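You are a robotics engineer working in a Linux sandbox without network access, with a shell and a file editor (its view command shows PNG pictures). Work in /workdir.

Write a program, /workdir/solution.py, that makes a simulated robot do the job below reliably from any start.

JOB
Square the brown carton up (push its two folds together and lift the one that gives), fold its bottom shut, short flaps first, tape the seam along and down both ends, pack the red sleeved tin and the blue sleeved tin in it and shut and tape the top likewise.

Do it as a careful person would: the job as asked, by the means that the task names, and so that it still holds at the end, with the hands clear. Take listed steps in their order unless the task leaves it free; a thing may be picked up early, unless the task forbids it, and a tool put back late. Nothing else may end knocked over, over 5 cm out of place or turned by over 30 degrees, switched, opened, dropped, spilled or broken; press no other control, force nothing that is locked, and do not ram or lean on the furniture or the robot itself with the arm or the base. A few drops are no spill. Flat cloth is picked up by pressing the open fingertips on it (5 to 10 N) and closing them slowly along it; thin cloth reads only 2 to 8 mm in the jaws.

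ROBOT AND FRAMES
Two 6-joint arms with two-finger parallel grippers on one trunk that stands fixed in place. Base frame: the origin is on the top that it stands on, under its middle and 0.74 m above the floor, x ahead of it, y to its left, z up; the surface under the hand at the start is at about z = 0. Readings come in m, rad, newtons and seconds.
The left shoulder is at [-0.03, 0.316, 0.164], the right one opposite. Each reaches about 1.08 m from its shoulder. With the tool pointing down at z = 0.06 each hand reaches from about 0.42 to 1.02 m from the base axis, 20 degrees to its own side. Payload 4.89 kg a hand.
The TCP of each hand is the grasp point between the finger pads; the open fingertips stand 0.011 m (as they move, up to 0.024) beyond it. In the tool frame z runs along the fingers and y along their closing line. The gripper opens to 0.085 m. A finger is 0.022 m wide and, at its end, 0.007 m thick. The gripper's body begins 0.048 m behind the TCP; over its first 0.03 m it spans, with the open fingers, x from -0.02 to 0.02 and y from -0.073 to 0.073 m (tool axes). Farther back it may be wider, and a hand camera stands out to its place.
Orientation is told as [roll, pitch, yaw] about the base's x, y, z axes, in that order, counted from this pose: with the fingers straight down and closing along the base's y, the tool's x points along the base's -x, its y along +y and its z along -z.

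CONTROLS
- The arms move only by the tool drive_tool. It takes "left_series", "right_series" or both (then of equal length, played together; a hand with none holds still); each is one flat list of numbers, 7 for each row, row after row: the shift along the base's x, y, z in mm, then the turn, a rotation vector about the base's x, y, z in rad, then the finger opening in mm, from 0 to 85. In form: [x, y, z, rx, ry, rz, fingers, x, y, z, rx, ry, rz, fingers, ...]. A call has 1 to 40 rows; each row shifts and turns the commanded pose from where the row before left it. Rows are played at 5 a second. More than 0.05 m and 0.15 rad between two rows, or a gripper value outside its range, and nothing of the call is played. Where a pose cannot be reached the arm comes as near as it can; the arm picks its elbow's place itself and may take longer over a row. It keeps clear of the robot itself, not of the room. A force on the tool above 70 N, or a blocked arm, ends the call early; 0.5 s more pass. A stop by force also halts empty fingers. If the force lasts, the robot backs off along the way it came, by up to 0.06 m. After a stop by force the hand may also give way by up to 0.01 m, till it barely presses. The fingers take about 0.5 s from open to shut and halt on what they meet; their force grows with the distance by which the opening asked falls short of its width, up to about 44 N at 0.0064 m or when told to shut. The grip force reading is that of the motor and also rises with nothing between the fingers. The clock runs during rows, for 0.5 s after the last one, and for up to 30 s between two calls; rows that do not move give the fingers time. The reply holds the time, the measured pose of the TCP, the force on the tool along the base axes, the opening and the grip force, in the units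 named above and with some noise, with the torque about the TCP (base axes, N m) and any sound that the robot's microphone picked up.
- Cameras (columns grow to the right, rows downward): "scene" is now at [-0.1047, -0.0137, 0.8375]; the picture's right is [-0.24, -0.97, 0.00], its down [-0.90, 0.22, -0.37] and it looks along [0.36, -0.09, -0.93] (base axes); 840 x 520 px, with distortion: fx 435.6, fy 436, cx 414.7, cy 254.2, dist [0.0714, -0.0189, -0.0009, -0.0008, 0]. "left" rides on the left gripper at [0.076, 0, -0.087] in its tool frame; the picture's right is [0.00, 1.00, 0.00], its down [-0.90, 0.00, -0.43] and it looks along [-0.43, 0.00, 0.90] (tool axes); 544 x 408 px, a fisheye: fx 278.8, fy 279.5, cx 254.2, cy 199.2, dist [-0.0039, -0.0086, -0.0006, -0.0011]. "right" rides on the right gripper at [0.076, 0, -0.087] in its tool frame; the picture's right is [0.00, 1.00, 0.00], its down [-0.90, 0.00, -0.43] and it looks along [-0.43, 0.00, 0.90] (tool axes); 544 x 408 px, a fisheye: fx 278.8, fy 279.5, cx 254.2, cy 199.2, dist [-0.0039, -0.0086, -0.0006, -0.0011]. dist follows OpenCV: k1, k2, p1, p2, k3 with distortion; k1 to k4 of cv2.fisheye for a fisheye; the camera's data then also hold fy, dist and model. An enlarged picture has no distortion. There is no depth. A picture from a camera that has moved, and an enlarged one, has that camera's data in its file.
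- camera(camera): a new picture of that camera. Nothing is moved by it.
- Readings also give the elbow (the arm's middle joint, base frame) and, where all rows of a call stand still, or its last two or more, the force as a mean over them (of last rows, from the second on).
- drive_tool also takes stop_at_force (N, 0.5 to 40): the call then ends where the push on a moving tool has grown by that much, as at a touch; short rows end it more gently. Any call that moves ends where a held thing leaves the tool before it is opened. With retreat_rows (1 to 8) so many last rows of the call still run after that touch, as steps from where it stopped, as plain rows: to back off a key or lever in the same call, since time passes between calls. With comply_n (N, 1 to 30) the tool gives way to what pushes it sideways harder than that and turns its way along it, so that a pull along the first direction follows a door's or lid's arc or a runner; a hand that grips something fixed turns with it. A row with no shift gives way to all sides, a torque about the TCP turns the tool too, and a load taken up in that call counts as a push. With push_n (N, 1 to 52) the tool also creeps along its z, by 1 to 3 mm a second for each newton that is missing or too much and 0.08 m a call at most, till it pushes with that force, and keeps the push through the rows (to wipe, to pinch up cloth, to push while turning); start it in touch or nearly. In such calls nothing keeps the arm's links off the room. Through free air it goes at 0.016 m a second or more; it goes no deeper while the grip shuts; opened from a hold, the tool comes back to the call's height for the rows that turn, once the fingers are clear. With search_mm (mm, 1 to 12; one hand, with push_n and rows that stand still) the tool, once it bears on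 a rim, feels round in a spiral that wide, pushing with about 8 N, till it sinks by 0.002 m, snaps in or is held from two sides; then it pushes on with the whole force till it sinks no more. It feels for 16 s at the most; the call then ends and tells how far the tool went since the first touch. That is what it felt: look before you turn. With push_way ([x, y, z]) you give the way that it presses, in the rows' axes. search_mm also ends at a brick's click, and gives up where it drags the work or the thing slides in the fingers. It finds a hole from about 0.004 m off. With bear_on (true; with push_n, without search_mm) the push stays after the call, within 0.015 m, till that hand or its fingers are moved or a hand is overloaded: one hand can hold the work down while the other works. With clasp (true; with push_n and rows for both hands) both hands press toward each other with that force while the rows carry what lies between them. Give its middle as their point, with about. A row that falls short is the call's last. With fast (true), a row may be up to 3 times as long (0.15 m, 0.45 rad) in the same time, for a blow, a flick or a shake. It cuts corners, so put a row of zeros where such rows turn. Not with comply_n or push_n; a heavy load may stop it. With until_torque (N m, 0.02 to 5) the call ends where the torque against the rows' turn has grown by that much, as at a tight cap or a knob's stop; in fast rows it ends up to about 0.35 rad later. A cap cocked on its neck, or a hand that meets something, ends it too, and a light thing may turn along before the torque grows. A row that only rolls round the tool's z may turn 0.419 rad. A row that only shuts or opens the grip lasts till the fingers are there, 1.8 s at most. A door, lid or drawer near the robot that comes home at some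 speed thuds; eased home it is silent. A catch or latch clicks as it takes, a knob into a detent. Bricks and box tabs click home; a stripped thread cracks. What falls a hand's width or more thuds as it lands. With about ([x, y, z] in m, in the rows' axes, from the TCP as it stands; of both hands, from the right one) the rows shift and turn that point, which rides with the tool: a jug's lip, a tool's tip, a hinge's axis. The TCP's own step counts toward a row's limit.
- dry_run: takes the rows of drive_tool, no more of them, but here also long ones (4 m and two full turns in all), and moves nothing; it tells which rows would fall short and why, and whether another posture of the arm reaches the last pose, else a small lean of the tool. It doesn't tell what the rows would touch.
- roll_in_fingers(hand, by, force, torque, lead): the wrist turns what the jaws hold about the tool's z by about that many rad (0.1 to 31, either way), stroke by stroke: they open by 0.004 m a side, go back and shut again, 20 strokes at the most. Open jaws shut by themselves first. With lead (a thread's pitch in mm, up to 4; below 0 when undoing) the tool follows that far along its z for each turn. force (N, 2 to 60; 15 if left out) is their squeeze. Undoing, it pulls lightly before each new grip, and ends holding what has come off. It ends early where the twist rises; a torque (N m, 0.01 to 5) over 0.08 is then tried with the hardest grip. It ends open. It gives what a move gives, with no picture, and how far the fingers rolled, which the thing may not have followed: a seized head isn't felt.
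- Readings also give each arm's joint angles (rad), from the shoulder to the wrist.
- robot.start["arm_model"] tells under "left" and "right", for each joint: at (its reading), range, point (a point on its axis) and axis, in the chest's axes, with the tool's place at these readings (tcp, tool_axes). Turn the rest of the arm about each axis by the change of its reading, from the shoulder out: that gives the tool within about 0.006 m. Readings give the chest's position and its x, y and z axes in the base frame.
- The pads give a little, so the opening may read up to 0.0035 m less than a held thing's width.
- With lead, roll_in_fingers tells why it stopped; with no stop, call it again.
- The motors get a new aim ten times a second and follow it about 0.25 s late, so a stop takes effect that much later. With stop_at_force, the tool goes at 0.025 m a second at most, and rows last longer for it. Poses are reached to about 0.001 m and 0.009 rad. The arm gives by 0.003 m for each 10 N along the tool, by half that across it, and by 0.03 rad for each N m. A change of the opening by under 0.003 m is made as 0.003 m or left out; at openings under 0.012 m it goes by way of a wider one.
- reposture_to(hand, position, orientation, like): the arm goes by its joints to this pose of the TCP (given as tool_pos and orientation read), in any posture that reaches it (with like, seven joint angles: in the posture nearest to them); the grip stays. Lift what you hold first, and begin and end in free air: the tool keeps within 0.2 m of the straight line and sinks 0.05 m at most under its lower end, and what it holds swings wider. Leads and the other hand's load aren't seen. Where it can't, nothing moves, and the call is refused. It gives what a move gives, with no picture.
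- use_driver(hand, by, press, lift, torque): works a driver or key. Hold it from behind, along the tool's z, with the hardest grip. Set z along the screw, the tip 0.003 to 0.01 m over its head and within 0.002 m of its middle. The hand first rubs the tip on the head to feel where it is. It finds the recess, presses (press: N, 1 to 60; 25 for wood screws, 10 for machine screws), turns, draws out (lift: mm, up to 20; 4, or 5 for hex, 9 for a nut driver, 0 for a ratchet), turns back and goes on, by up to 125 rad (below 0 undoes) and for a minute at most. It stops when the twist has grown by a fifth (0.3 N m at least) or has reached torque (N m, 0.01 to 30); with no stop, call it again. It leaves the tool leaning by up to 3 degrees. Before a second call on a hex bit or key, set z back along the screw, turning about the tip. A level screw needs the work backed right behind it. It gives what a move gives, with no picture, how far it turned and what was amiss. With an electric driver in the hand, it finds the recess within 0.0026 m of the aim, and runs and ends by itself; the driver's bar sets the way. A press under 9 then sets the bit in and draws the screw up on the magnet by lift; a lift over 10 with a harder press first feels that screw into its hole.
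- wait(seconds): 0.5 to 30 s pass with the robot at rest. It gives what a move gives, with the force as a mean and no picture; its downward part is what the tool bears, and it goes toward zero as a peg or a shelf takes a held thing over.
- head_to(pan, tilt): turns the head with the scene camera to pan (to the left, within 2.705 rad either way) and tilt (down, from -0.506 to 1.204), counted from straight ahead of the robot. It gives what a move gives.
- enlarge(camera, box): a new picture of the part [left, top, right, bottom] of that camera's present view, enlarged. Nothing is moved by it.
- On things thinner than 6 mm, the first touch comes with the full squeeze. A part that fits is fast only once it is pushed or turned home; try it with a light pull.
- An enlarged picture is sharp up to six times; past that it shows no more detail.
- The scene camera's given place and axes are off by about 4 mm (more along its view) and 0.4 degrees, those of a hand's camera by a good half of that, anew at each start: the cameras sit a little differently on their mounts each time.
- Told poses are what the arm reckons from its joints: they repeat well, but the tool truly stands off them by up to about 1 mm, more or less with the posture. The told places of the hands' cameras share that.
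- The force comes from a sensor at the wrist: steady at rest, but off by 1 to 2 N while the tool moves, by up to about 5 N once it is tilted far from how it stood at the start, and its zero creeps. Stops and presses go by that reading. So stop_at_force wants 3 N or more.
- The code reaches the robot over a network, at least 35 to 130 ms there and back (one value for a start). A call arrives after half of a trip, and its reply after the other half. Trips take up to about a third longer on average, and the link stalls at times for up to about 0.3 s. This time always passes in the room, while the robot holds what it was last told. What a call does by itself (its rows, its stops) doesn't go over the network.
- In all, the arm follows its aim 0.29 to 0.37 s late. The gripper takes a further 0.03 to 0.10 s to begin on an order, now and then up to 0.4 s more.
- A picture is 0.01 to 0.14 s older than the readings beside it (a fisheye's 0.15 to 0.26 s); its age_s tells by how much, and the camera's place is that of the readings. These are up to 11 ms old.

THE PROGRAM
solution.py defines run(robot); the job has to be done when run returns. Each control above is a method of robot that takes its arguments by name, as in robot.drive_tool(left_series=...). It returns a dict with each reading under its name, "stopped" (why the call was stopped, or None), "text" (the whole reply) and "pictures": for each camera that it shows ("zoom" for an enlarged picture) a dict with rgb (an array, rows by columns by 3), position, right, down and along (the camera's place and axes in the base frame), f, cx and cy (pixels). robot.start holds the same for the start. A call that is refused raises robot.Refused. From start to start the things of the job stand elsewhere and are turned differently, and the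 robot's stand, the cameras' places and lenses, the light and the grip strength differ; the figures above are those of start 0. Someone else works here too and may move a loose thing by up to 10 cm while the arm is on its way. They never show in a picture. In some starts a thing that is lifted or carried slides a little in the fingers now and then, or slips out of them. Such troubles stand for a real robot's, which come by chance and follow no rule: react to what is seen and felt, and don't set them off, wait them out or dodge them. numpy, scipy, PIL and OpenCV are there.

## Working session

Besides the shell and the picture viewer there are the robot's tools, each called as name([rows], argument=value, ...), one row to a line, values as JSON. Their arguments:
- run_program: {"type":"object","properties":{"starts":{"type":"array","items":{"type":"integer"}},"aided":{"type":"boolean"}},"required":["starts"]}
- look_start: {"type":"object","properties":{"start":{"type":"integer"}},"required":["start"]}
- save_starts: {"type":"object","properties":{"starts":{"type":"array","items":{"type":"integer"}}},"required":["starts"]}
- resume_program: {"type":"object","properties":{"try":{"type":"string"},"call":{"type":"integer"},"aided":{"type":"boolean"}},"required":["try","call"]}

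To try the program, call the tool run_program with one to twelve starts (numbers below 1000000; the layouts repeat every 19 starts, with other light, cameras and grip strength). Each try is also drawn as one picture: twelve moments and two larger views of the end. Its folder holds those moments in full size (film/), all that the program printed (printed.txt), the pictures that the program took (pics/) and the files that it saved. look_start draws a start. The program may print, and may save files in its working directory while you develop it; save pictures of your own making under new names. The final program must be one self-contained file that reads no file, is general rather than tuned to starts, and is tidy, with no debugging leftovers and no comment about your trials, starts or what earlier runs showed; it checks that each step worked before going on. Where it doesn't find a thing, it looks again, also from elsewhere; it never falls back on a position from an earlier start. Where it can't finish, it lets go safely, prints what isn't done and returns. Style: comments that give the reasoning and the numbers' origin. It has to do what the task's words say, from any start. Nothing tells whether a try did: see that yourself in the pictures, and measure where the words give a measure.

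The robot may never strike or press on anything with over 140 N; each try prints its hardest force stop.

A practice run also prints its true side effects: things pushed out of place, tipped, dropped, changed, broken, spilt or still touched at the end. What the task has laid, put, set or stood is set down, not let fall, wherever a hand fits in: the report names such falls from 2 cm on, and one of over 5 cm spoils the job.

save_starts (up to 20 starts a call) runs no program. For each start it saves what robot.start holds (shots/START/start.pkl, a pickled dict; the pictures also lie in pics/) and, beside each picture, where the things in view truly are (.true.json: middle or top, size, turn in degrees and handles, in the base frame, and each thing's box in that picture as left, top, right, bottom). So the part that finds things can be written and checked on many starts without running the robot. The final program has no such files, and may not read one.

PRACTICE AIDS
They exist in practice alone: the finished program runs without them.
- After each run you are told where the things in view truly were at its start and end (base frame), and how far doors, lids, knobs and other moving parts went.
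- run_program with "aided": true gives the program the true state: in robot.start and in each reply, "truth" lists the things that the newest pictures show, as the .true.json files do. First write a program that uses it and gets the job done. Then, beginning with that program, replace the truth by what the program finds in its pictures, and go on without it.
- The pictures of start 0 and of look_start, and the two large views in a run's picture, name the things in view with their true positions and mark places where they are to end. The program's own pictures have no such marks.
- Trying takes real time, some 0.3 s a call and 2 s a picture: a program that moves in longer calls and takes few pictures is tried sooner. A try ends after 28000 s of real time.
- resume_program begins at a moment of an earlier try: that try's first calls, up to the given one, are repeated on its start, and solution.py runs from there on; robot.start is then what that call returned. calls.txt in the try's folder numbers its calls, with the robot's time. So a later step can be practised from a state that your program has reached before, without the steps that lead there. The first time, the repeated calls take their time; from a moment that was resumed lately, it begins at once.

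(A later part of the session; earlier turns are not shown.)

```bash
cd /workdir; sed -n 275,490p src/e_job.py
```

```text
    @staticmethod
    def squaring(flat, slide, angle=2):
        """The outlines of both hands' moves in squaring from this angle on, the carton sliding lengthwise between them."""
        slid = flat @ pose(X * slide)
        fixed = Move([fixed_fold_hand(flat, 0.012, 0.06), fixed_fold_hand(flat, 0.012),
                      fixed_fold_hand(slid, 0.003, 0.0095, 25), fixed_fold_hand(slid, 0.03, 0.05, 25)])
        giving = Move([giving_fold_hand(flat, angle, 0.012, 0.05), giving_fold_hand(flat, angle, 0.012, 0),
                       *[giving_fold_hand(slid, later, 0, 0) for later in (65, 90, 135)]])
        return fixed, giving

    @staticmethod
    def floor_way(place, goal, room_at):
        """Corners (x, y, yaw) of a way over the table; room_at gives the room at each of a list of poses."""
        start, end = table_place(place), table_place(goal)
        end[2] = start[2] + wrapped(end[2] - start[2])
        return find_path(lambda places: room_at([on_table(*place) for place in places]), start, end, np.array([0.05, 0.05, 15]), 0.012)

    def sliding(self, place, grip, goal):
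        """The right hand's poses that slide the gun over the table; none if things are in the way."""
        def room_at(places):
            arm_room = self.cell.rate(self.right, [Move([place @ grip]) for place in places], HANDLE_WIDTH, work="gun")
            return np.minimum(arm_room, self.floor_room(places, GUN_BALLS, ["gun"]))

        with suppress(Trouble):
            corners = self.floor_way(place, goal, room_at)
            return [on_table(*place) @ grip for a, b in zip(corners, corners[1:]) for place in np.linspace(a, b, 9)[1:]]

    def dragging(self, flat, site):
        """One hand's move that slides the flat carton under two fingertips."""
        corners, way = self.floor_way(flat, site, lambda places: self.floor_room(places, CARTON_POINTS, ["carton", "mounts"])), [flat]
        for a, b in zip(corners, corners[1:]):
            # The fingertips turn it only while it also slides, by 0.3 m a radian; in a tight turn they go round in circles.
            circles = max(0, round((0.3 * np.radians(abs(b - a)[2]) - norm((b - a)[:2])) / (2 * np.pi * 0.01)))
            for share in np.linspace(0, 1, max(5, 6 * circles)):
                angle = 360 * circles * share
                way.append(on_table(*a + (b - a) * share + 0.01 * (circles > 0) * (X * cos(angle) + Y * sin(angle))))
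        way.append(site)

        def moves():
            holds = [touching(np.array([at, 0, 0.011]), leaning(X, lean, camera * X), OPEN, -Z)
                     for at in (0.04, 0, 0.09) for lean in (0, -15, 15, -30, 30) for camera in (1, -1)]
            return [Move([raised(flat @ hold, 0.06), *[place @ hold for place in way], raised(way[-1] @ hold, 0.06)]) for hold in holds]

        arm = max(self.cell.arms, key=lambda arm: self.cell.merit(self.cell.rate(arm, moves(), OPEN, work="carton")).max())
        return self.cell.choose(arm, moves(), OPEN, work="carton")

    def rolling(self, box, axis, sense, goal):
        """Both hands' moves that roll the clasped box a quarter turn about its own x or y axis.

        One hand's two fingertips turn it, the other's shut tips are the pivot. `sense` is 1, -1, or 0
        for no roll; meanwhile that axis goes over the table to line up with that of the pose `goal`.
        """
        # A box that is only shifted can be taken higher up, by steeper hands.
        middle, cones = (box.frame[:3, 3], (56, 48, 64)) if sense else (box.frame[:3, 3] + Z * 0.025, (64, 72, 78))
        half, about = OUTER @ axis, box.frame[:3, :3] @ axis
        leftward = about * np.sign(about[1])
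        # The box is lifted 12 mm, turned with its lowest corner at that height, and set down.
        shares = np.array([0, *sweep(0, 1, 1 / 12), 1])
        unrolled = shifted(box.frame, shares[:, None] * shift_to(box, axis, goal))
        frames = np.array([frame @ pose(0 * Z, turn(axis, 90 * sense * share)) for frame, share in zip(unrolled, shares)])
        frames[:, 2, 3] += np.pad(np.full(13, 0.012), 1) - [box.lowest(frame) for frame in frames]
        unrolled[:, 2, 3] = frames[:, 2, 3]

        def clasping(outward, cone, swing, opening):
            rotation = axes(-outward * cos(cone) - turn(leftward, swing) @ Z * sin(cone), outward)
            tool = touching(middle + outward * (half - 0.002), rotation, opening, -outward)   # 2 mm each make 5 N
            steps = (frames if opening else unrolled) @ inverse(box.frame)
            near, far = ([raised(step @ pose(outward * gap) @ tool, lift) for step in steps[[0, -1]]] for gap, lift in ((0.02, 0), (0.04, 0.02)))
            return Move([far[0], near[0], *steps @ tool, near[1], far[1]], frames[-1])

        pairs = []
        for turner in self.cell.arms:
            choices = []
            for arm, outward in ((self.left, leftward), (self.right, -leftward)):
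                if arm is turner:   # it swings through a quarter turn, so it starts 45 degrees back
                    opening, swings = 0.06, np.array([0, 15, -15, 30, -30]) - 45 * sense * np.sign(about[1])
                else:
                    opening, swings = SHUT, (0, 25, -25, 50, -50)
                choices += [[clasping(outward, cone, swing, opening) for cone in cones for swing in swings], opening]
            with self.supposing(box=box.solid()), suppress(Trouble):
                pairs.append(self.cell.choose_pair(*choices, "box"))
        if not pairs:
            raise Trouble("the arms have no room to roll the box")
        pair = pairs[self.cell.merit(np.array([least_room(*pair) for pair in pairs])).argmax()]
        self.moving(pair[0], frames, box.points(), "box")
        return pair

    def steering(self, box, site):
        """One hand's move that slides the standing box to a site, holding it by an upper long flap."""
        ground, grips, folded = box.ground(), [], max(box.folded[2:]) > 20
        way, opening = [blend(ground, site, share) for share in sweep(0, 1, 0.25)], 0.03 if folded else 0.04
        rim = [pose([0, CARD / 2, FLAP - 0.012], leaning(X, lean, camera * X)) for lean in (0, 15, -15, 30, -30) for camera in (1, -1)]
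        for crease, angle in map(box.long_flap, (1, -1)):
            grips += [inverse(ground) @ crease @ pose(0 * Z, turn(X, angle)) @ grip for grip in (corner_grips(1, -1) if folded else rim)]

        def moves_of(arm):
            with self.supposing(box=box.blocks()):   # it goes along with the hand, so it counts where it is gripped
                rooms = self.cell.rate(arm, [Move([drawn_back(ground @ grip, 0.06), ground @ grip]) for grip in grips], opening, work="box")
            moves = [Move([drawn_back(ground @ grip, 0.06), *[place @ grip for place in way], drawn_back(site @ grip, 0.06)])
                     for grip, room in zip(grips, rooms) if room > 0.003]
            with self.supposing(without=["box"]):
                return [self.cell.choose(arm, moves, opening, work="box")]

        move, = self.best(self.cell.arms, moves_of, "to take the box by a flap")[1]
        self.moving(move, way, footprint(-OUTER[0], OUTER[0], OUTER[1]), "box")
        return move

    def short_folding(self, box):
        """Both hands' moves that fold a short flap each, so that their pushes cancel."""
        ground, top = box.ground(), box.top()

        def moves(outward):
            hinge, found = outward * INNER[0] + Z * (top - 2 * CARD), []
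            for lean, aside, camera in product((20, 10, 30), (0, 10, -10), (1, -1)):
                rotation = turn(X, aside) @ leaning(outward, lean, camera * outward)
                poses = [flap_hand(ground, hinge, outward, rotation, angle) for angle in (-20, *sweep(0, 120, 10), 90, 50)]
                found.append(Move([raised(poses[0], 0.05), *poses, raised(poses[-1], 0.06)]))
            return found

        with self.supposing(box=box.body(*[([0, side * INNER[1], top], [INNER[0], CARD, FLAP]) for side in (1, -1)])):
            return self.cell.choose_pair(moves(X), SHUT, moves(-X), SHUT, "box")

    def long_folding(self, box):
        """The moves that turn one long flap by its corner, hold the short ones down meanwhile, and shut each long one."""
        ground, top = box.ground(), box.top()

        def shutting(outward):
            hinge, found = outward * INNER[1] + Z * (top - CARD), []
            for lean, aside, camera in product((35, 25, 45), (0, 20, -20), (outward, -outward, X, -X)):
                rotation = turn(Y, aside) @ leaning(outward, lean, camera)
                poses = [flap_hand(ground, hinge, outward, rotation, angle) for angle in (-20, *sweep(-5, 93, 10), 60, 30)]
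                found.append(Move([pose(ground[:3, :3] @ outward * 0.03 + Z * 0.03) @ poses[0], *poses, raised(poses[-1], 0.06)]))
            return found

        (crease, folded), pinches = box.long_flap(1), []
        for grip in corner_grips(1):
            poses = [crease @ pose(0 * Z, turn(X, angle)) @ grip for angle in (*np.linspace(folded, 48, 7), 32, 18)]
            pinches.append(Move([drawn_back(poses[0], 0.06), *poses, drawn_back(poses[-1], 0.06)]))
        holds = [ground @ touching(np.array([0, -0.03, top - 2 * CARD]), leaning(-Y, lean, camera * Y), OPEN, -Z)
                 for lean, camera in product((0, 5), (-1, 1))]
        with self.supposing(box=box.body(*[([0, side * INNER[1], top], [INNER[0], CARD, FLAP]) for side in (1, -1)])):
            pinch, hold = self.cell.choose_pair(pinches, 0.03, [Move([raised(hold, 0.11), hold]) for hold in holds], OPEN, "box")
        with self.supposing(box=box.body()):
            right = self.cell.choose(self.right, shutting(-Y), SHUT, work="box", beside=pinch.balls[-4:])
            return pinch, hold, right, self.cell.choose(self.left, shutting(Y), SHUT, work="box", beside=right.balls[-4:])

    def taping(self, box, grip):
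        """The outline of the left hand's move with the gun, and the right hand's holds ahead of it and behind it."""
        def holds(places, yaws):
            """The open hand across the seam, a fingertip on each long flap."""
            tools = [box.ground() @ touching(np.array([at, 0, box.top()]), turn(Z, yaw) @ leaning(X, lean, camera * X), 0.065, -Z)
                     for at, yaw, lean, camera in product(places, yaws, (40, 25, 55, 10), (1, -1))]
            return [Move([raised(tool, 0.07), tool]) for tool in tools]

        with self.supposing(without=["gun"], box=box.body()):
            taper = self.cell.choose(self.left, [Move(taping_outline(box, grip))], HANDLE_WIDTH, load_of("gun", grip), "box")
            ahead = self.cell.choose(self.right, holds((0.05, 0.07, 0.03), (-20, -35, 0, -50)), 0.065, work="box", beside=taper.balls[:5])
            behind = self.cell.choose(self.right, holds((-0.075, -0.06), (180, 165, 195, 150, 210)), 0.065, work="box", beside=taper.balls[5:])
        return taper, ahead, behind

    def peeking(self, box):
        """A move of the left hand to where its camera sees the box's far end wall."""
        moves = [Move([box.ground() @ pose([out, 0, box.top() + up], leaning(X, lean, camera * X))])
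                 for out, up, lean, camera in product((0.19, 0.16), (0.04, 0.08), (45, 30, 15), (1, -1))]
        return self.cell.choose(self.left, moves, self.left.opening)

    def packing(self, box, corner):
        """The left hand's move that lays a tin lengthwise in one of two opposite corners, and then pushes it to the wall.

        The knuckles are nearly as wide as the box, so the hand goes in along its middle and then swings
        about them. Two fingers do not fit beside two tins, so the tins lie staggered and are held near
        their outer ends.
        """
        ground = box.ground() @ on_table(0, 0, 90 + 90 * corner)
        tool, rim = pose(Z * 2 * CARD) @ PACKING_GRIPS[0], box.top() - CARD + FLAP
        knuckles = drawn_back(tool, 0.095)[:3, 3]
        poses = [ground @ pose([-out, 0, height]) @ placed(knuckles, knuckles, turn(X, swing)) @ tool for out, swing, height in (
            (0.02, 0, rim + 0.02), (0.02, 0, 0.05), (0.035, 9, 0.046), (0.035, 9, 0.003), (0.02, -11, 0.046), (0.02, -11, 0.002), (0.02, 5.5, 0.002))]
        with self.supposing(box=box.walls()):
            return self.cell.choose(self.left, [Move(poses)], 2 * TIN[1], work="box")


# -------------------------------------------------------------------------------------------- job

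TRIES = 4   # for each action of a step


class Job:
    """The steps of the job, and where the things are believed to be."""

    def __init__(self, robot):
        self.cell = Cell(robot)
        self.eyes, self.plan = Eyes(self.cell), Planner(self.cell)
        self.left, self.right = self.cell.arms
        self.places = {}       # of the things that lie on the table
        self.parked = {}       # where the tins are out of the way
        self.held = {}         # for a hand's side: the name of what it holds, its grip, and where that lay
        self.packed = set()
        self.box = None        # once the carton has been opened
        self.shapes = []       # what else may have become of the box since it was last seen
        self.squaring_site = self.slide = self.taping_site = self.turning_site = self.sense = None
        self.gun_spot = self.gun_home = self.reserved = None

    # ---- keeping track

    def set_place(self, name, place):
        self.places[name] = place
        self.cell.blocks[name] = blocks_of(name, place)

    def forget(self, name):
        self.places.pop(name, None)
        self.cell.blocks.pop(name, None)

    def set_box(self, box, *shapes):
        self.box, self.shapes = box, list(shapes)
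        self.cell.blocks["box"] = box.blocks() if box else []
```

```bash
cd /workdir; sed -n 490,685p src/e_job.py
```

```text
        self.cell.blocks["box"] = box.blocks() if box else []

    def missing(self):
        return [name for name in BALLS if name not in self.places and name not in self.packed]

    def look_around(self):
        """Take the arms out of the way and see where everything is now."""
        if set(self.missing()) & set(TINS) and self.box and self.box.upper_end == 1:
            self.cell.travel(self.left, self.plan.packing(self.box, 1).poses[0], OPEN)
            self.packed |= self.eyes.tins_in(self.box, self.left)
        picture = self.eyes.look()
        if self.box and "carton" in self.places:   # has it opened?
            box, score = find_box(picture, [self.box, *self.shapes])
            if score > BOX_FOUND + 0.05 and box.angle > 15:
                self.forget("carton")
            self.set_box(None if "carton" in self.places else box)
        lost = self.missing()
        for name in sorted(self.places, key=lambda name: name != "gun"):
            place, score = find_again(picture, name, self.places)
            if score > FOUND:   # else it is hidden, and a hand's camera will check before it is taken
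                self.set_place(name, self.eyes.flat_carton(place) if name == "carton" else place)
            elif name == "carton":
                lost.append(name)
        if self.box:
            self.look_at_box(picture)
        for name, place in self.eyes.find_things(lost, self.places)[0].items() if lost else ():
            self.set_place(name, place)

    def look_at_box(self, picture):
        box, close_up = self.eyes.box(picture, [self.box, *self.shapes])
        self.set_box(box)
        # Only tape keeps the long flaps from springing back.
        if min(box.folded[2:]) > 80 and shows_tape(close_up, box, -1, 0):
            with suppress(Trouble):   # without room for a look at the far wall, the rest has to do
                self.cell.begin(self.plan.peeking(box))
                if not shows_tape(self.eyes.hand_picture(self.left), box, 1):
                    return
            self.set_box(Box(box.frame, box.shut + (box.upper_end,)))

    def check_in_place(self):
        """Look past the arms whether someone has moved the carton while they were on their way."""
        picture = self.eyes.glance()
        if self.box:
            box, score = find_box(picture, [self.box, *self.shapes])
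            if score > BOX_FOUND and not is_near(box.frame, self.box.frame, 0.012, 6):
                self.set_box(box, *self.shapes)
                raise Trouble("the box is not where it was")
        else:
            place, score = find_again(picture, "carton", self.places)
            if score > FOUND and not is_near(place, self.places["carton"], 0.012, 4):
                self.set_place("carton", place)
                raise Trouble("the carton is not where it was")

    def let_go(self):
        """After a mishap: free the hands, and set down what one of them still holds."""
        cell = self.cell
        for arm in cell.arms:
            arm.aim = arm.tool
            if arm.side not in self.held or abs(arm.width - WIDTHS[self.held[arm.side][0]]) > 0.007:
                self.open(arm, min(arm.width + 0.016, OPEN))
        with suppress(Trouble):
            self.check_in_place()
        cell.withdraw()
        for arm in [arm for arm in cell.arms if arm.side in self.held]:
            name, grip, origin = self.held[arm.side]
            spots = shifted(origin, np.array(sorted(product(sweep(-0.12, 0.12, 0.02), sweep(-0.12, 0.12, 0.02), [0]), key=np.linalg.norm)))
            room = np.minimum(self.plan.floor_room(spots, BALLS[name]), cell.rate(arm, [Move(reaching(spot, grip)) for spot in spots], arm.width))
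            self.put(arm, spots[np.argmax(room > 0.004)])

    # ---- loose things

    def pick(self, arm, name, grips, spot=None):
        """Grip a loose thing by the best of the grips with which it can also be set down on `spot`."""
        cell, place = self.cell, self.places[name]
        moves = [Move(reaching(place, grip) + ([] if spot is None else reaching(spot, grip)), grip) for grip in grips]
        move = cell.choose(arm, moves, JAWS[name], work=name)
        cell.begin(move)
        self.forget(name)   # it has to be searched for unless it shows here
        self.set_place(name, self.eyes.loose_thing(name, {**self.places, name: place}, arm))
        if not is_near(self.places[name], place, 0.02, 12):
            raise Trouble(f"the {name} is not where it was")
        above, tool, _ = reaching(self.places[name], move.way)
        cell.drive({arm: [above, drawn_back(tool, 0.05)]})
        cell.drive({arm: [tool]}, 0.006, guard=12)
        cell.grip(arm, SHUT)
        if abs(arm.width - WIDTHS[name]) > 0.007:
            raise Trouble(f"the fingers missed the {name}")
        return move.way

    def lift(self, arm, name, grip):
        self.held[arm.side], arm.load = (name, grip, self.places[name]), load_of(name, grip)
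        self.forget(name)
        self.cell.drive({arm: [raised(arm.aim, 0.05)]}, 0.015)

    def open(self, arm, opening):
        self.held.pop(arm.side, None)
        arm.load = NO_LOAD
        self.cell.grip(arm, opening)

    def leave(self, arm, name, place):
        """Let go of a thing that is on the table, and draw the hand back."""
        self.open(arm, JAWS[name] if name == "gun" else arm.width + 0.016)
        self.set_place(name, place)
        self.cell.drive({arm: [drawn_back(arm.aim, APPROACH)]}, 0.025)

    def put(self, arm, place):
        """Set a held thing down on the table."""
        name, grip, _ = self.held[arm.side]
        self.cell.travel(arm, raised(place @ grip, 0.05))
        self.cell.drive({arm: [raised(place @ grip, 0.025)]}, 0.02)
        self.cell.lower(arm, place @ grip, 15)
        self.leave(arm, name, place)

    def is_parked(self, name):
        return name in self.packed or name in self.parked and is_near(self.places[name], self.parked[name], 0.012, 10)

    def park_tins(self):
        """Move each tin that is in the way, or that the left hand cannot take as it has to for packing."""
        for name in sorted([name for name in TINS if not self.is_parked(name)], key=lambda name: -self.places[name][0, 3]):
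            spots = self.plan.tin_spots(name, self.places[name], self.taping_site, self.reserved)
            if spots:
                move = self.plan.carrying(self.cell.arms, name, self.places[name], TIN_GRIPS, spots)
                self.lift(move.arm, name, self.pick(move.arm, name, TIN_GRIPS, move.way))
                self.put(move.arm, move.way)
            self.parked[name] = self.places[name]

    def move_gun(self, spots):
        """The right hand takes the gun to one of the spots. It slides it if it can: lifted flat, the gun pivots in a weak grip."""
        spot = self.plan.carrying([self.right], "gun", self.places["gun"], FETCH_GRIPS, spots).way
        grip = self.pick(self.right, "gun", FETCH_GRIPS, spot)
        self.gun_home = self.places["gun"] if self.gun_home is None else self.gun_home
        way = self.plan.sliding(self.places["gun"], grip, spot)
        if way:
            self.cell.drive({self.right: way}, 0.015, 0.08)
            self.leave(self.right, "gun", spot)
        else:
            self.lift(self.right, "gun", grip)
            self.put(self.right, spot)

    def fetch_gun(self):
        self.move_gun([self.gun_spot])

    def return_gun(self):
        """Lay the gun back, as near to where it lay as the right arm has room."""
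        steps = sorted(product((0, 0.015, -0.015), (0, 0.015, -0.015), (0, 10, -10)), key=np.count_nonzero)
        self.move_gun(shifted(self.gun_home, np.array(steps)))

    # ---- making room

    def survey(self):
        for name, place in self.eyes.survey().items():
            self.set_place(name, place)

    def choose_sites(self):
        """Decide where each step is done. The tins are left out of that: they will make way."""
        plan, gun = self.plan, self.places["gun"]
        with plan.supposing(without=["carton", *TINS]):
            self.taping_site, taping = plan.taping_site(gun)
            (self.turning_site, self.sense), turning = plan.turning_site(self.taping_site, gun, swept(*taping[:-1]))
            (self.squaring_site, self.slide), squaring = plan.squaring_site(self.places["carton"], self.taping_site)
        self.gun_spot, self.reserved = turning[-1].way, swept(*taping[:-1], *turning, *squaring)

    @staticmethod
    def will_do(place, site, moves_of):
        """Whether a place is the site, or near it with room for the moves that are to be made there."""
        with suppress(Trouble):
            return is_at(place, site) or is_near(place, site, 0.025, 10) and least_room(*moves_of()) > 0.008

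    def carton_is_placed(self):
        flat = self.places.get("carton")
        return self.box or self.will_do(flat, self.squaring_site, lambda: self.plan.erecting(flat, self.slide, self.taping_site))

    def drag_carton(self):
        """Slide the flat carton to the squaring site."""
        cell, move = self.cell, self.plan.dragging(self.places["carton"], self.squaring_site)
        arm, poses = move.arm, move.poses
        cell.begin(move)
        self.check_in_place()
        unloaded = arm.force
        cell.drive({arm: [raised(poses[1], 0.002)]}, 0.015)
        cell.press(arm, -Z, 18, 0.0003, unloaded)
        sunk = arm.aim[2, 3] - poses[1][2, 3]
        self.set_place("carton", self.squaring_site)
        cell.drive({arm: [raised(tool, sunk) for tool in poses[1:-1]]}, 0.012, 0.05, settle=True)
        cell.drive({arm: poses[-1:]}, 0.02)

    def box_is_placed(self):
        return self.will_do(self.box.ground(), self.taping_site, lambda: self.plan.closing(self.box))

    def steer(self):
        """Slide the standing box to the taping site, or half way there if no hand has room for all of it."""
        cell, box, goal = self.cell, self.box, self.taping_site
        try:
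            move = self.plan.steering(box, goal)
        except Trouble:
            goal = blend(box.ground(), goal, 0.5)
```

```bash
cd /workdir; cat src/d_see.py | sed -n 1,260p
```

```text
# ---------------------------------------------------------------------------------------- pictures

# Colours are handled as logarithms of red, green and blue. Differences of these do not change with
# the light's strength or cast. Each vector below weighs them into one quality.
LIGHT = np.array([1, 1, 1]) / 3
RED = np.array([1, -1.7, 0.7])      # about 1 more on sleeve and gun than on wood, card or tape
BLUE = np.array([-1, 0, 1])         # about 1.5 more on the blue sleeve, 0.5 more on anything grey
CONTRAST = np.array([LIGHT, [3, -3, 0], [0, -3, 3]])   # hue counts thrice, as it varies little in wood


class Picture:
    """A camera's picture. The balls `hiding` mask the robot's own parts; `mount` is the camera's true pose in its told one."""

    def __init__(self, data, hiding, mount=np.eye(4)):
        camera = pose(data["position"], np.column_stack([data["right"], data["down"], data["along"]])) @ mount
        self.position, self.rotation = camera[:3, 3], camera[:3, :3]
        self.focal, self.centre = np.array([data["f"], data.get("fy", data["f"])]), np.array([data["cx"], data["cy"]])
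        self.model, self.distortion = data.get("model"), data.get("dist")
        self.image = np.dstack([np.log(data["rgb"].astype(np.float32) + 8), np.ones(data["rgb"].shape[:2], np.float32)])
        self.blurred = {}
        self.hide(hiding)

    def project(self, points):
        x, y, z = np.moveaxis(((points - self.position) @ self.rotation).astype(np.float32), -1, 0)
        if self.model == "fisheye":
            radius = np.hypot(x, y) + 1e-9
            angle = np.arctan2(radius, z)
            scale = angle * np.polyval([*self.distortion[3::-1], 1], angle ** 2) / radius
            x, y = x * scale, y * scale
        else:
            x, y = (np.clip(v / np.maximum(z, 0.01), -1.5, 1.5) for v in (x, y))
            if self.model:
                k1, k2, p1, p2, k3 = map(float, self.distortion)
                square = x * x + y * y
                scale = 1 + square * (k1 + square * (k2 + square * k3))
                x, y = (x * scale + 2 * p1 * x * y + p2 * (square + 2 * x * x),
                        y * scale + 2 * p2 * x * y + p1 * (square + 2 * y * y))
        return (np.stack([x, y], -1) * self.focal + self.centre).astype(np.float32)

    def hide(self, balls):
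        """Mark what lies behind these balls as not seen."""
        seen = self.image[..., 3].copy()
        for *centre, radius in balls:
            sight = centre - self.position
            if sight @ self.rotation[:, 2] > radius:
                across = axes(sight, self.rotation[:, 0])
                rim = [centre + radius * across @ [cos(angle), sin(angle), 0] for angle in range(0, 360, 30)]
                cv2.fillConvexPoly(seen, np.rint(self.project(np.array(rim))).astype(np.int32), 0)
        self.image, self.blurred = np.dstack([self.image[..., :3], seen]), {}

    def sample(self, points, blur):
        """The colours at these points, smoothed over `blur` metres there, and how far each is seen (0 to 1)."""
        pixels = self.project(points).reshape(-1, 2)
        sigma = max(0.5, round(2 * blur * self.focal[0] / norm(points.reshape(-1, 3)[0] - self.position)) / 2)
        if sigma not in self.blurred:
            self.blurred[sigma] = cv2.GaussianBlur(self.image, (0, 0), sigma)
        rows = np.resize(pixels, (len(pixels) // 1000 + 1, 1000, 2))   # remap takes no very long rows
        values = cv2.remap(self.blurred[sigma], rows, None, cv2.INTER_LINEAR).reshape(-1, 4)[:len(pixels)]
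        values = values.reshape(points.shape[:-1] + (4,))
        return values[..., :3], values[..., 3]


def step_of(colour, strength):
    """An edge with about this much more of a colour on its inside."""
    return lambda inside, on, outside: (inside - outside) @ colour / strength


def any_step(inside, on, outside):
    return norm((inside - outside) @ CONTRAST.T) / 0.3


def dark_line(strength):
    return lambda inside, on, outside: (np.minimum(inside @ LIGHT, outside @ LIGHT) - on @ LIGHT) / strength


def any_edge(*colours):
    return np.maximum(any_step(*colours), dark_line(0.3)(*colours))


PIECE = 4   # samples to a piece of an edge; they are averaged first, which evens out wood grain and noise
UNSEEN = 0.33   # what a piece out of sight scores: more than a missing one, less than one that is met


def straight(a, b, outward, pieces):
    """An edge from a to b as sample points, and the direction across it."""
    share = ((np.arange(pieces * PIECE) + 0.5) / (pieces * PIECE)).reshape(pieces, PIECE, 1)
    points = np.array(a) * (1 - share) + np.array(b) * share
    return points, outward + 0 * points


def circle(middle, radius, pieces):
    angles = np.linspace(0, 360, pieces * PIECE, endpoint=False).reshape(pieces, PIECE, 1)
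    outward = X * cos(angles) + Y * sin(angles)
    return middle + radius * outward, outward


def joined(*edges):
    return tuple(np.concatenate(part) for part in zip(*edges))


class Outline:
    """The edges by which a thing is known, in groups that each have their own look."""

    def __init__(self, *groups):
        self.groups, self.pieces = groups, sum(len(points) for _, (points, _) in groups)

    def score(self, picture, frames, width, groups=None):
        """How well the edges are met (0 to 1) at each of the poses, probing `width` metres to either side."""
        total, count = np.zeros(len(frames)), 0
        for look, (points, outward) in self.groups[:groups]:
            probes = np.stack([points - width * outward, points, points + width * outward])
            for first in range(0, len(frames), 2000):
                colours, seen = picture.sample(apply(frames[first:first + 2000], probes.reshape(-1, 3)), width / 2)
                strength = np.maximum(look(*np.moveaxis(colours.reshape(-1, *probes.shape).mean(3), 1, 0)), 0)
                is_seen = seen.reshape(-1, *probes.shape[:3]).min((1, 3)) > 0.95
                total[first:first + 2000] += np.where(is_seen, strength / (strength + 0.4), UNSEEN).sum(1)
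            count += len(points)
        return total / count

    def refine(self, picture, frame, width, reach=(0, 0), plane=np.eye(4)):
        """The best pose near one, moving along a plane, and its score. First all within `reach` (metres, degrees) are tried."""
        size = max(norm(points[..., :2]).max() for _, (points, _) in self.groups)
        finest = max(0.0015, 1.6 * norm(frame[:3, 3] - picture.position) / picture.focal[0])   # some pixels wide

        def best_of(shifts, turns, probe):
            steps = np.array(list(product(shifts, shifts, turns)))
            frames = plane @ shifted(inverse(plane) @ frame, steps)
            scores = self.score(picture, frames, probe) - 1e-4 * norm(steps / (np.abs(steps).max(0) + 1e-9))
            return frames[scores.argmax()], scores.max(), not steps[scores.argmax()].any()

        frame = best_of(sweep(-reach[0], reach[0], width), sweep(-reach[1], reach[1], np.degrees(width / size)), width)[0]
        for probe in np.geomspace(width, finest / 4, 6):
            for _ in range(6):
                steps = np.array([-0.4, 0, 0.4]) * probe
                frame, score, stays = best_of(steps, np.degrees(steps / size), max(probe, finest))
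                if stays:
                    break
        return frame, score

    def search(self, picture, points, pivots, yaws, width):
        """The best pose, and its score, of all that have one of the thing's `pivots` at one of the points."""
        if not len(points):
            return None, 0
        frames = np.array([placed(np.array(pivot), 0 * Z, turn(Z, yaw)) for pivot, yaw in product(pivots, yaws)])
        frames = np.repeat(frames[None], len(points), 0)
        frames[..., :3, 3] += points[:, None]
        frames = frames.reshape(-1, 4, 4)
        frames = frames[np.argsort(-self.score(picture, frames, width, groups=1))[:3000]]
        frames, found = frames[np.argsort(-self.score(picture, frames, width))], []
        while len(frames) and len(found) < 4:
            found.append(self.refine(picture, frames[0], width))
            frames = frames[np.abs(frames - frames[0]).max((1, 2)) > 0.06]
        return max(found, key=lambda result: result[1])


def tin_outline(colour):
    """The sleeve is 71 mm long. Of each side's upper and lower edge, one borders the colour, whichever way it is seen."""
    length, width, height, sleeve = *TIN[:2], 2 * TIN[2], 0.0355
    return Outline(
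        (step_of(colour, 1), joined(*[straight([s * sleeve, -width, height], [s * sleeve, width, height], s * X, 3) for s in (1, -1)])),
        (step_of(colour, 1), joined(*[straight([-sleeve, s * width, z], [sleeve, s * width, z], s * Y, 3) for s in (1, -1) for z in (0, height)])),
        (any_step, joined(*[straight([s * length, -width, height], [s * length, width, height], s * X, 2) for s in (1, -1)],
                          *[straight([e * sleeve, s * width, height], [e * length, s * width, height], s * Y, 1) for s in (1, -1) for e in (1, -1)])))


HUB = np.array([0.033, 0.0095, 0.054])
SLIT = np.array([0.052, 0.0875, 0.01])   # the middle of one slit between the flat carton's upper flaps


def gun_outline():
    """The red hub and handle, the roll's rim and the roller's black end."""
    return Outline(
        (step_of(RED, 0.7), circle(HUB, 0.037, 10)),
        (step_of(RED, 0.7), joined(*[straight([-0.148, HANDLE_LINE + s * 0.0105, z], [-0.035, HANDLE_LINE + s * 0.0105, z], s * Y, 4)
                                     for s in (1, -1) for z in (0.014, 0.044)],
                                   *[straight([x, HANDLE_LINE - 0.007, 0.042], [x, HANDLE_LINE + 0.007, 0.042], s * X, 2)
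                                     for x, s in ((-0.153, -1), (-0.025, 1))])),
        (any_step, circle(HUB, 0.053, 10)),
        (step_of(-LIGHT, 0.7), circle(ROLLER * (X + Y) + Z * HUB[2], ROLLER_RADIUS, 4)))


def carton_outline():
    """The flat carton's slits, rim and creases. The slits lie off its middle, which tells the two folds apart."""
    rim, crease, left, right = FLAT_HALF_WIDTH + 0.001, INNER[2], FIXED_FOLD + 0.003, GIVING_FOLD
    return Outline(
        (dark_line(0.4), joined(*[straight([SLIT[0], s * (crease + 0.003), SLIT[2]], [SLIT[0], s * (rim - 0.003), SLIT[2]], X, 3) for s in (1, -1)])),
        (any_step, joined(*[straight([left, s * rim, 0.007], [SLIT[0], s * rim, 0.011], s * Y, 4) for s in (1, -1)],
                          *[straight([SLIT[0], s * rim, 0.013], [right, s * rim, 0.012], s * Y, 5) for s in (1, -1)],
                          straight([left, -rim, 0.007], [left, rim, 0.007], -X, 7), straight([right, -rim, 0.012], [right, rim, 0.012], X, 7))),
        (dark_line(0.05), joined(*[straight([left, s * crease, 0.008], [right, s * crease, 0.014], Y, 4) for s in (1, -1)])))


def box_outline(box, picture):
    """The box's edges that its own walls and flaps do not hide in a picture."""
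    plates, edges = box.plates()
    points, along = joined(*[straight(a, b, b - a, round(norm(b - a) / 0.035)) for a, b in edges])
    sight = unit(apply(inverse(box.frame), picture.position) - points)
    hidden = np.zeros(len(points), bool)
    for corner, *sides in plates:
        normal = np.cross(*sides)
        distance = (corner - points) @ normal / (sight @ normal + 1e-12)
        shares = (points + distance[..., None] * sight - corner) @ np.transpose([side / (side @ side) for side in sides])
        hidden |= ((distance > 0.008) & (np.abs(shares - 0.5) < 0.495).all(-1)).any(1)
    return Outline((any_edge, (points[~hidden], unit(np.cross(along, sight))[~hidden])))


def fit_box(picture, box, reach=(0, 0)):
    """The box at the best pose within `reach` (metres, degrees) of where it is thought to be, and its score."""
    for width in max(0.006, reach[0] / 14), 0.003:   # what it hides of itself changes as it is moved
        frame, score = box_outline(box, picture).refine(picture, box.frame, width, reach)
        box, reach = box.but(frame=frame), (0, 0)
    return box, score


def find_box(picture, shapes):
    """The best of the shapes that the box may have, and its score. Unless one shows plainly in place, 12 cm around are searched."""
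    def best_within(*reach):
        return max((fit_box(picture, shape, reach) for shape in shapes), key=lambda result: result[1])

    near = best_within(0.018, 7)
    far = near if near[1] > BOX_PLAIN else best_within(0.12, 35)
    return far if far[1] > near[1] + 0.05 else near


def best_shape(picture, boxes):
    """Of several shapes of the box, the one with the most edges met."""
    outlines = [box_outline(box, picture) for box in boxes]
    return boxes[np.argmax([(outline.score(picture, box.frame[None], 0.003)[0] - 0.5) * outline.pieces
                            for box, outline in zip(boxes, outlines)])]


def fit_shape(picture, box):
    """The lying box with its walls, or the standing one with its upper flaps, at the angles that they show."""
    if not box.upper_end and not box.shut:
        return best_shape(picture, [box.but(angle=box.angle + change) for change in sweep(-8, 8, 1)])
    for k in (2, 3, 0, 1) if box.upper_end and box.upper_end not in box.shut else ():
        if k > 1 or max(box.folded[2:]) < 30:   # folded long flaps hide the short ones
            angles = [box.folded[k], *range(-15, 91, 3)]
            box = best_shape(picture, [box.but(folded=box.folded[:k] + (angle,) + box.folded[k + 1:]) for angle in angles])
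    return box


def shows_tape(picture, box, *stretches):
    """Whether tape lies all along these stretches of the standing box: the seam (0) and the end walls (-1, 1)."""
    for end in stretches:
        if end:
            line = [[end * OUTER[0], 0, box.top() - depth] for depth in sweep(0.008, 0.04, 0.004)]
        else:
            line = [[along, 0, box.top()] for along in sweep(-0.09, 0.09, 0.01)]
        colours, seen = picture.sample(apply(box.ground(), np.array(line) + np.array([[0 * Y], [0.045 * Y], [-0.045 * Y]])), 0.002)
        bare = (colours[1:].mean(0) - colours[0]) @ BLUE < 0.2   # the card beside it is bluer by about 0.5
        if (bare & (seen.min(0) > 0.95)).mean() > 0.25:
            return False
    return True


# The leaflets are A3 sheets on stands that lean back. Their frame is at the middle of the lower edge.
LEAFLET_HALF_WIDTH, LEAFLET_LENGTH, LEAFLET_SLOPE = 0.21, 0.297, X * sin(27) + Z * cos(27)
```

```bash
cd /workdir; cat src/d_see.py | sed -n 260,500p
```

```text
def leaflet_outline():
    foot = Y * LEAFLET_HALF_WIDTH
    return Outline(
        (step_of(LIGHT + BLUE, 0.8), straight(-foot, foot, -X, 8)),
        (step_of(LIGHT + BLUE, 0.8), joined(*[straight(s * foot, s * foot + 0.12 * LEAFLET_SLOPE, s * Y, 3) for s in (1, -1)])))


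def leaflet_block(place):
    """The sheet with 2 cm behind it."""
    return place @ pose(0 * Z, axes(LEAFLET_SLOPE, X)) @ pose([0.01, 0, LEAFLET_LENGTH / 2]), np.array([0.01, LEAFLET_HALF_WIDTH, LEAFLET_LENGTH / 2])


OUTLINES = {"gun": gun_outline(), "red tin": tin_outline(RED), "blue tin": tin_outline(BLUE / 1.5), "carton": carton_outline()}
MAP_POINTS = np.insert(MAP_LOW + MAP_STEP * np.moveaxis(np.indices(MAP_SHAPE), 0, -1), 2, 0, -1)


def table_colour(colours, seen):
    """The wood's colour: the median of all that is brownish within the arms' reach."""
    return np.median(colours[(seen > 0.95) & (colours @ BLUE < -0.2) & (norm(MAP_POINTS - [0.3, -0.1, 0]) < 0.6)], 0)


def find(picture, name, near=None):
    """The best pose for a loose thing anywhere in a picture, or within 20 cm of a pose, and its score."""
    outline = OUTLINES[name]
    height = {"gun": HUB[2], "carton": SLIT[2]}.get(name, 2 * TIN[2])
    points = MAP_POINTS + height * Z
    colours, seen = picture.sample(points, 0.001)
    if name == "carton":   # a slit is much darker than the plain brown card on both sides of it
        closed = cv2.morphologyEx(colours, cv2.MORPH_CLOSE, np.ones((3, 3)))
        plain = cv2.morphologyEx(closed, cv2.MORPH_GRADIENT, np.ones((7, 7))).max(-1) < 0.3
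        clue = (closed - colours) @ LIGHT * plain * (norm((closed - table_colour(colours, seen)) @ CONTRAST.T) < 0.6)
        pivots, yaws, width, least = (SLIT, SLIT * [1, -1, 1]), range(0, 360, 2), 0.005, 0.1
    else:
        clue = cv2.blur((colours - table_colour(colours, seen)) @ (BLUE / 1.5 if name == "blue tin" else RED) * seen, (7, 7))
        pivots, yaws = ([HUB], range(0, 360, 5)) if name == "gun" else ([height * Z], range(0, 180, 10))
        width, least = 0.006, 0.35
    possible = (seen > 0.95) & (points[..., 0] < 0.62) & (near is None or norm(MAP_POINTS - near[:3, 3]) < 0.2)
    clue = np.where(possible, clue, 0).ravel()
    order = np.argsort(-clue)[:400]
    return outline.search(picture, points.reshape(-1, 3)[order[clue[order] > least]], pivots, yaws, width)


def without_gun(picture, name, places):
    """The gun's red hub can pass for the red tin, so it is masked for that."""
    if name != "red tin" or "gun" not in places:
        return picture
    picture = copy(picture)
    picture.hide([[*apply(places["gun"], HUB), 0.04]])
    return picture


def find_again(picture, name, places):
    """The place and score of a loose thing that is probably where it was, but may have been moved."""
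    picture, old = without_gun(picture, name, places), places[name]
    near = OUTLINES[name].refine(picture, old, 0.004, (0.012, 5))
    far = near if near[1] > PLAIN else find(picture, name, old)
    place, score = far if far[1] > max(near[1] + 0.03, FOUND) else near
    return place @ on_table(0, 0, 180 * (name in TINS and place[:3, 0] @ old[:3, 0] < 0)), score


def find_leaflets(picture):
    outline, found = leaflet_outline(), []
    points = MAP_POINTS[(MAP_POINTS[..., 0] > 0.3) & (MAP_POINTS[..., 0] < 0.62)].reshape(-1, MAP_SHAPE[1], 3)[:, ::3].reshape(-1, 3)
    for _ in range(2):
        place, score = outline.search(picture, points, [0 * Z], range(-16, 17, 4), 0.006)
        found += [place] * int(score > FOUND)
        points = points[np.abs(points[:, 1] - place[1, 3]) > 2 * LEAFLET_HALF_WIDTH]
    return found


def strange_cells(picture, places):
    """The map cells that show anything but bare table and the loose things at these places, and those seen at all."""
    colours, seen = picture.sample(MAP_POINTS, 0.002)
    difference = colours - table_colour(colours, seen)
    # Shadows change the wood's lightness softly and its hue hardly; things differ in hue or have sharp edges.
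    sharp = cv2.morphologyEx((colours @ LIGHT).astype(np.float32), cv2.MORPH_GRADIENT, np.ones((3, 3)))
    # The gun's handle, which is off the table, casts a sharp and reddish one, though.
    shaded = np.min([block_distance(MAP_POINTS, *block) for block in blocks_of("gun", places["gun"])], 0) < 0.06
    strange = ((np.abs(difference @ BLUE) > 0.25) | (difference @ RED > 0.25) | (sharp > 0.4)) & (seen > 0.95) & ~shaded
    shown = picture.project(MAP_POINTS)
    for name, place in places.items():
        for frame, half in blocks_of(name, place):
            hull = cv2.convexHull(picture.project(apply(frame, np.array(list(product((1, -1), repeat=3))) * (half + [0.014, 0.014, 0]))))
            covered = np.zeros(picture.image.shape[:2], np.uint8)
            cv2.fillConvexPoly(covered, np.rint(hull).astype(np.int32), 1)
            strange &= cv2.remap(covered, shown, None, cv2.INTER_NEAREST) == 0
    return strange, seen > 0.95


def clutter_map(pictures, places):
    """Each map cell's distance from anything but bare table and the loose things."""
    strange, seen = np.any([strange_cells(picture, places) for picture in pictures], 0)
    strange = cv2.morphologyEx(strange.astype(np.uint8), cv2.MORPH_OPEN, np.ones((2, 2)))
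    _, labels, stats, _ = cv2.connectedComponentsWithStats(strange)
    strange = (stats[:, cv2.CC_STAT_AREA] > 12)[labels] & (labels > 0)   # smaller specks are knots in the wood
    strange = cv2.morphologyEx(strange.astype(np.uint8), cv2.MORPH_CLOSE, np.ones((7, 7))) > 0   # wooden parts look like table
    nearest = distance_transform_edt(~seen, return_distances=False, return_indices=True)
    return distance_transform_edt(~strange[tuple(nearest)]) * MAP_STEP   # what is hidden is taken to be like its surroundings


POST_BALLS = np.array([[*a + (b - a) * share, radius] for a, b, radius in zip(POST_FROM, POST_TO, POST_RADII)
                       for share in sweep(0, 0.85, 0.03)])   # its top is behind the scene camera
# The caps' outlines from the head, with the arms folded back, measured at a height of 0.22 m.
CAPS, CAP_RADII = np.array([[0.0574, 0.4147, 0.22], [0.0574, -0.4167, 0.22]]), np.array([0.059, 0.0535, 0])
FOUND, PLAIN = 0.42, 0.52           # a loose thing's outline scores about 0.55 on it, and below 0.42 elsewhere
BOX_FOUND, BOX_PLAIN = 0.5, 0.64    # the box's scores about 0.7, and up to 0.57 where only some edges are met
HEAD_PANS, HEAD_TILT = (-0.15, -0.7, 0.4), 1.2   # the first looks at the table between the arms


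class Eyes:
    """Takes pictures and finds the things in them."""

    def __init__(self, cell):
        self.cell, self.robot = cell, cell.robot
        self.mount = np.eye(4)   # the scene camera's true pose in its told one
        self.pan = self.overview = None

    def clear_view(self, pan=HEAD_PANS[0]):
        self.cell.fold_back(*self.cell.arms)
        if pan != self.pan:
            self.robot.head_to(pan=pan, tilt=HEAD_TILT)
            self.pan = pan

    def scene_picture(self, data):
        return Picture(data, np.vstack([POST_BALLS, *[arm.balls() + [0, 0, 0, 0.012] for arm in self.cell.arms]]), self.mount)

    def glance(self):
        """A picture past the arms, wherever they are."""
        return self.scene_picture(self.robot.camera(camera="scene")["pictures"]["scene"])

    def look(self, pan=HEAD_PANS[0]):
        self.clear_view(pan)
        return self.glance()

    def calibrate(self):
        """Correct the scene camera by the blue caps on the arms' bases; untold, it is off by 1 cm on the table."""
        self.clear_view()
        picture = self.overview = Picture(self.robot.camera(camera="scene")["pictures"]["scene"], NO_LOAD)
        points, outward = circle(0 * Z, 1, 16)
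        outline = Outline((any_step, (points * CAP_RADII, outward)))
        caps = [outline.refine(picture, pose(cap), 0.004, (0.024, 0)) for cap in CAPS]
        if min(score for _, score in caps) > FOUND:
            true, shown = ((np.array(points) - picture.position) @ picture.rotation for points in (CAPS, [cap[:3, 3] for cap, _ in caps]))
            # The least turn and shift, weighed by their told spreads, that bring both caps within half a millimetre.
            error = least_squares(lambda error: [*np.cross(unit(Rotation.from_rotvec(error[:3]).apply(shown)), true - error[3:]).ravel() / 0.0005,
                                                 *error / [0.007, 0.007, 0.007, 0.004, 0.004, 0.008]], np.zeros(6)).x
            self.mount = pose(error[3:], Rotation.from_rotvec(error[:3]).as_matrix())

    def close_up(self, middle, radius):
        """An enlarged part of the scene camera's view."""
        self.clear_view()
        whole = self.overview
        centre, half = whole.project(middle), radius * whole.focal[0] / norm(middle - whole.position)
        size = whole.image.shape[1::-1]
        box = np.clip([centre - half, centre + half], 0, size).ravel()
        return self.scene_picture(self.robot.enlarge(camera="scene", box=[int(edge) for edge in box])["pictures"]["zoom"])

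    def hand_picture(self, arm):
        self.cell.wait(0.5)   # its pictures are up to 0.26 s old
        fingers = [[*apply(arm.tool, [0, side * (arm.width / 2 + out), along]), radius] for side in (1, -1)
                   for out, along, radius in ((0.004, 0.01, 0.014), (0.008, -0.008, 0.016), (0.016, -0.03, 0.022), (-0.02, -0.068, 0.025))]
        hiding = np.vstack([fingers, POST_BALLS, self.cell.other(arm).balls()])
        return Picture(self.robot.camera(camera=arm.side)["pictures"][arm.side], hiding)

    def views(self):
        """Pictures of the table from ever other places."""
        for pan in HEAD_PANS:
            yield self.look(pan)
        for arm, x, y in ((self.cell.right, 0.4, -0.45), (self.cell.right, 0.3, -0.7), (self.cell.left, 0.35, 0.05)):
            with suppress(Trouble):
                self.cell.travel(arm, pose([x, y, 0.36], TOOL_DOWN))
                yield self.hand_picture(arm)

    def find_things(self, names, known):
        """The places of loose things, and the pictures that it took. `known` are the places of others."""
        places, pictures = {}, []
        for picture in self.views():
            pictures.append(picture)
            for name in sorted(set(names) - set(places), key=lambda name: name != "gun"):
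                place, score = find(without_gun(picture, name, {**known, **places}), name)
                if score > FOUND:
                    places[name] = place
            if len(places) == len(names):
                return places, pictures
        raise Trouble("could not find the " + " and the ".join(sorted(set(names) - set(places))))

    def survey(self):
        """Find the loose things, and note all else on the bench as things to keep clear of."""
        cell = self.cell
        # Until the bench has been seen, the hands keep above the leaflets' height and go no farther ahead.
        cell.drive({arm: [raised(arm.aim, max(0, 0.42 - arm.aim[2, 3]))] for arm in cell.arms})
        cell.blocks["bench"] = [(pose([0.75, 0, 0]), np.array([0.5, 2, 0.3])),
                                (pose(X * (max(arm.tool[0, 3] for arm in cell.arms) + 0.25)), np.array([0.1, 2, 2]))]
        self.calibrate()
        places, pictures = self.find_things(list(OUTLINES), {})
        pictures = [picture for picture in pictures if picture.model != "fisheye"]
        leaflets = [place for picture in pictures for place in find_leaflets(picture)]
        cell.clutter = clutter_map(pictures, places)
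        if leaflets:   # their stands are 17 cm deep, so the wall is no nearer than that behind them
            wall = pose(X * (max(place[0, 3] for place in leaflets) + 0.27)), np.array([0.1, 2, 2])
            cell.blocks["bench"] = [wall, *map(leaflet_block, leaflets)]
        return places

    def loose_thing(self, name, places, arm):
        """Where a thing is that a hand is lined up on; someone may have moved it meanwhile."""
        place, score = find_again(self.hand_picture(arm), name, places)
        if score < FOUND:
            raise Trouble(f"the {name} is not where it was")
        return places[name] if is_near(place, places[name], 0.007, 3.5) else place   # that is within this camera's own error

    def grip_on_gun(self, arm, grip):
        """The tool's pose in the frame of the gun that it holds, which may have pivoted and slid between the pads."""
        pads = pose(arm.tool[:3, 3], axes(arm.tool[:3, 1], arm.tool[:3, 0]))
        gun, score = OUTLINES["gun"].refine(self.hand_picture(arm), arm.tool @ inverse(grip), 0.003, (0.015, 14), pads)
        if score < FOUND:
            raise Trouble("the gun has slipped in the fingers")
        return inverse(gun) @ arm.tool

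    def flat_carton(self, place):
        """Where exactly the flat carton is, which was seen at this place."""
        return OUTLINES["carton"].refine(self.close_up(apply(place, FLAT_MIDDLE * X), 0.26), place, 0.004, (0.008, 2))[0]

    def box(self, picture, shapes):
        """Where the box is and what shape it has, from this picture or else from others; and a close-up of it."""
        for picture in chain([picture], self.views()):
            box, score = find_box(picture, shapes)
            if score > BOX_FOUND:
                picture = self.close_up(box.frame[:3, 3], 0.22)
                return fit_box(picture, fit_shape(picture, fit_box(picture, box)[0]))[0], picture
        raise Trouble("could not find the box")

    def tins_in(self, box, arm):
        """The tins whose sleeves show on the floor of the box, to a hand above it."""
        points = footprint(-INNER[0] + 0.01, INNER[0] - 0.01, INNER[1] - 0.01, 0.004)[:, :3] + Z * 2 * TIN[2]
        colours, seen = self.hand_picture(arm).sample(apply(box.ground(), points), 0.002)
        colours = colours[seen > 0.95] - np.median(colours[seen > 0.95], 0)
        # A sleeve's top is a sixth of that area; a third of one will do.
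        return {name for name, colour in zip(TINS, (RED, BLUE / 1.5)) if (colours @ colour > 0.5).sum() > len(points) / 18}
```

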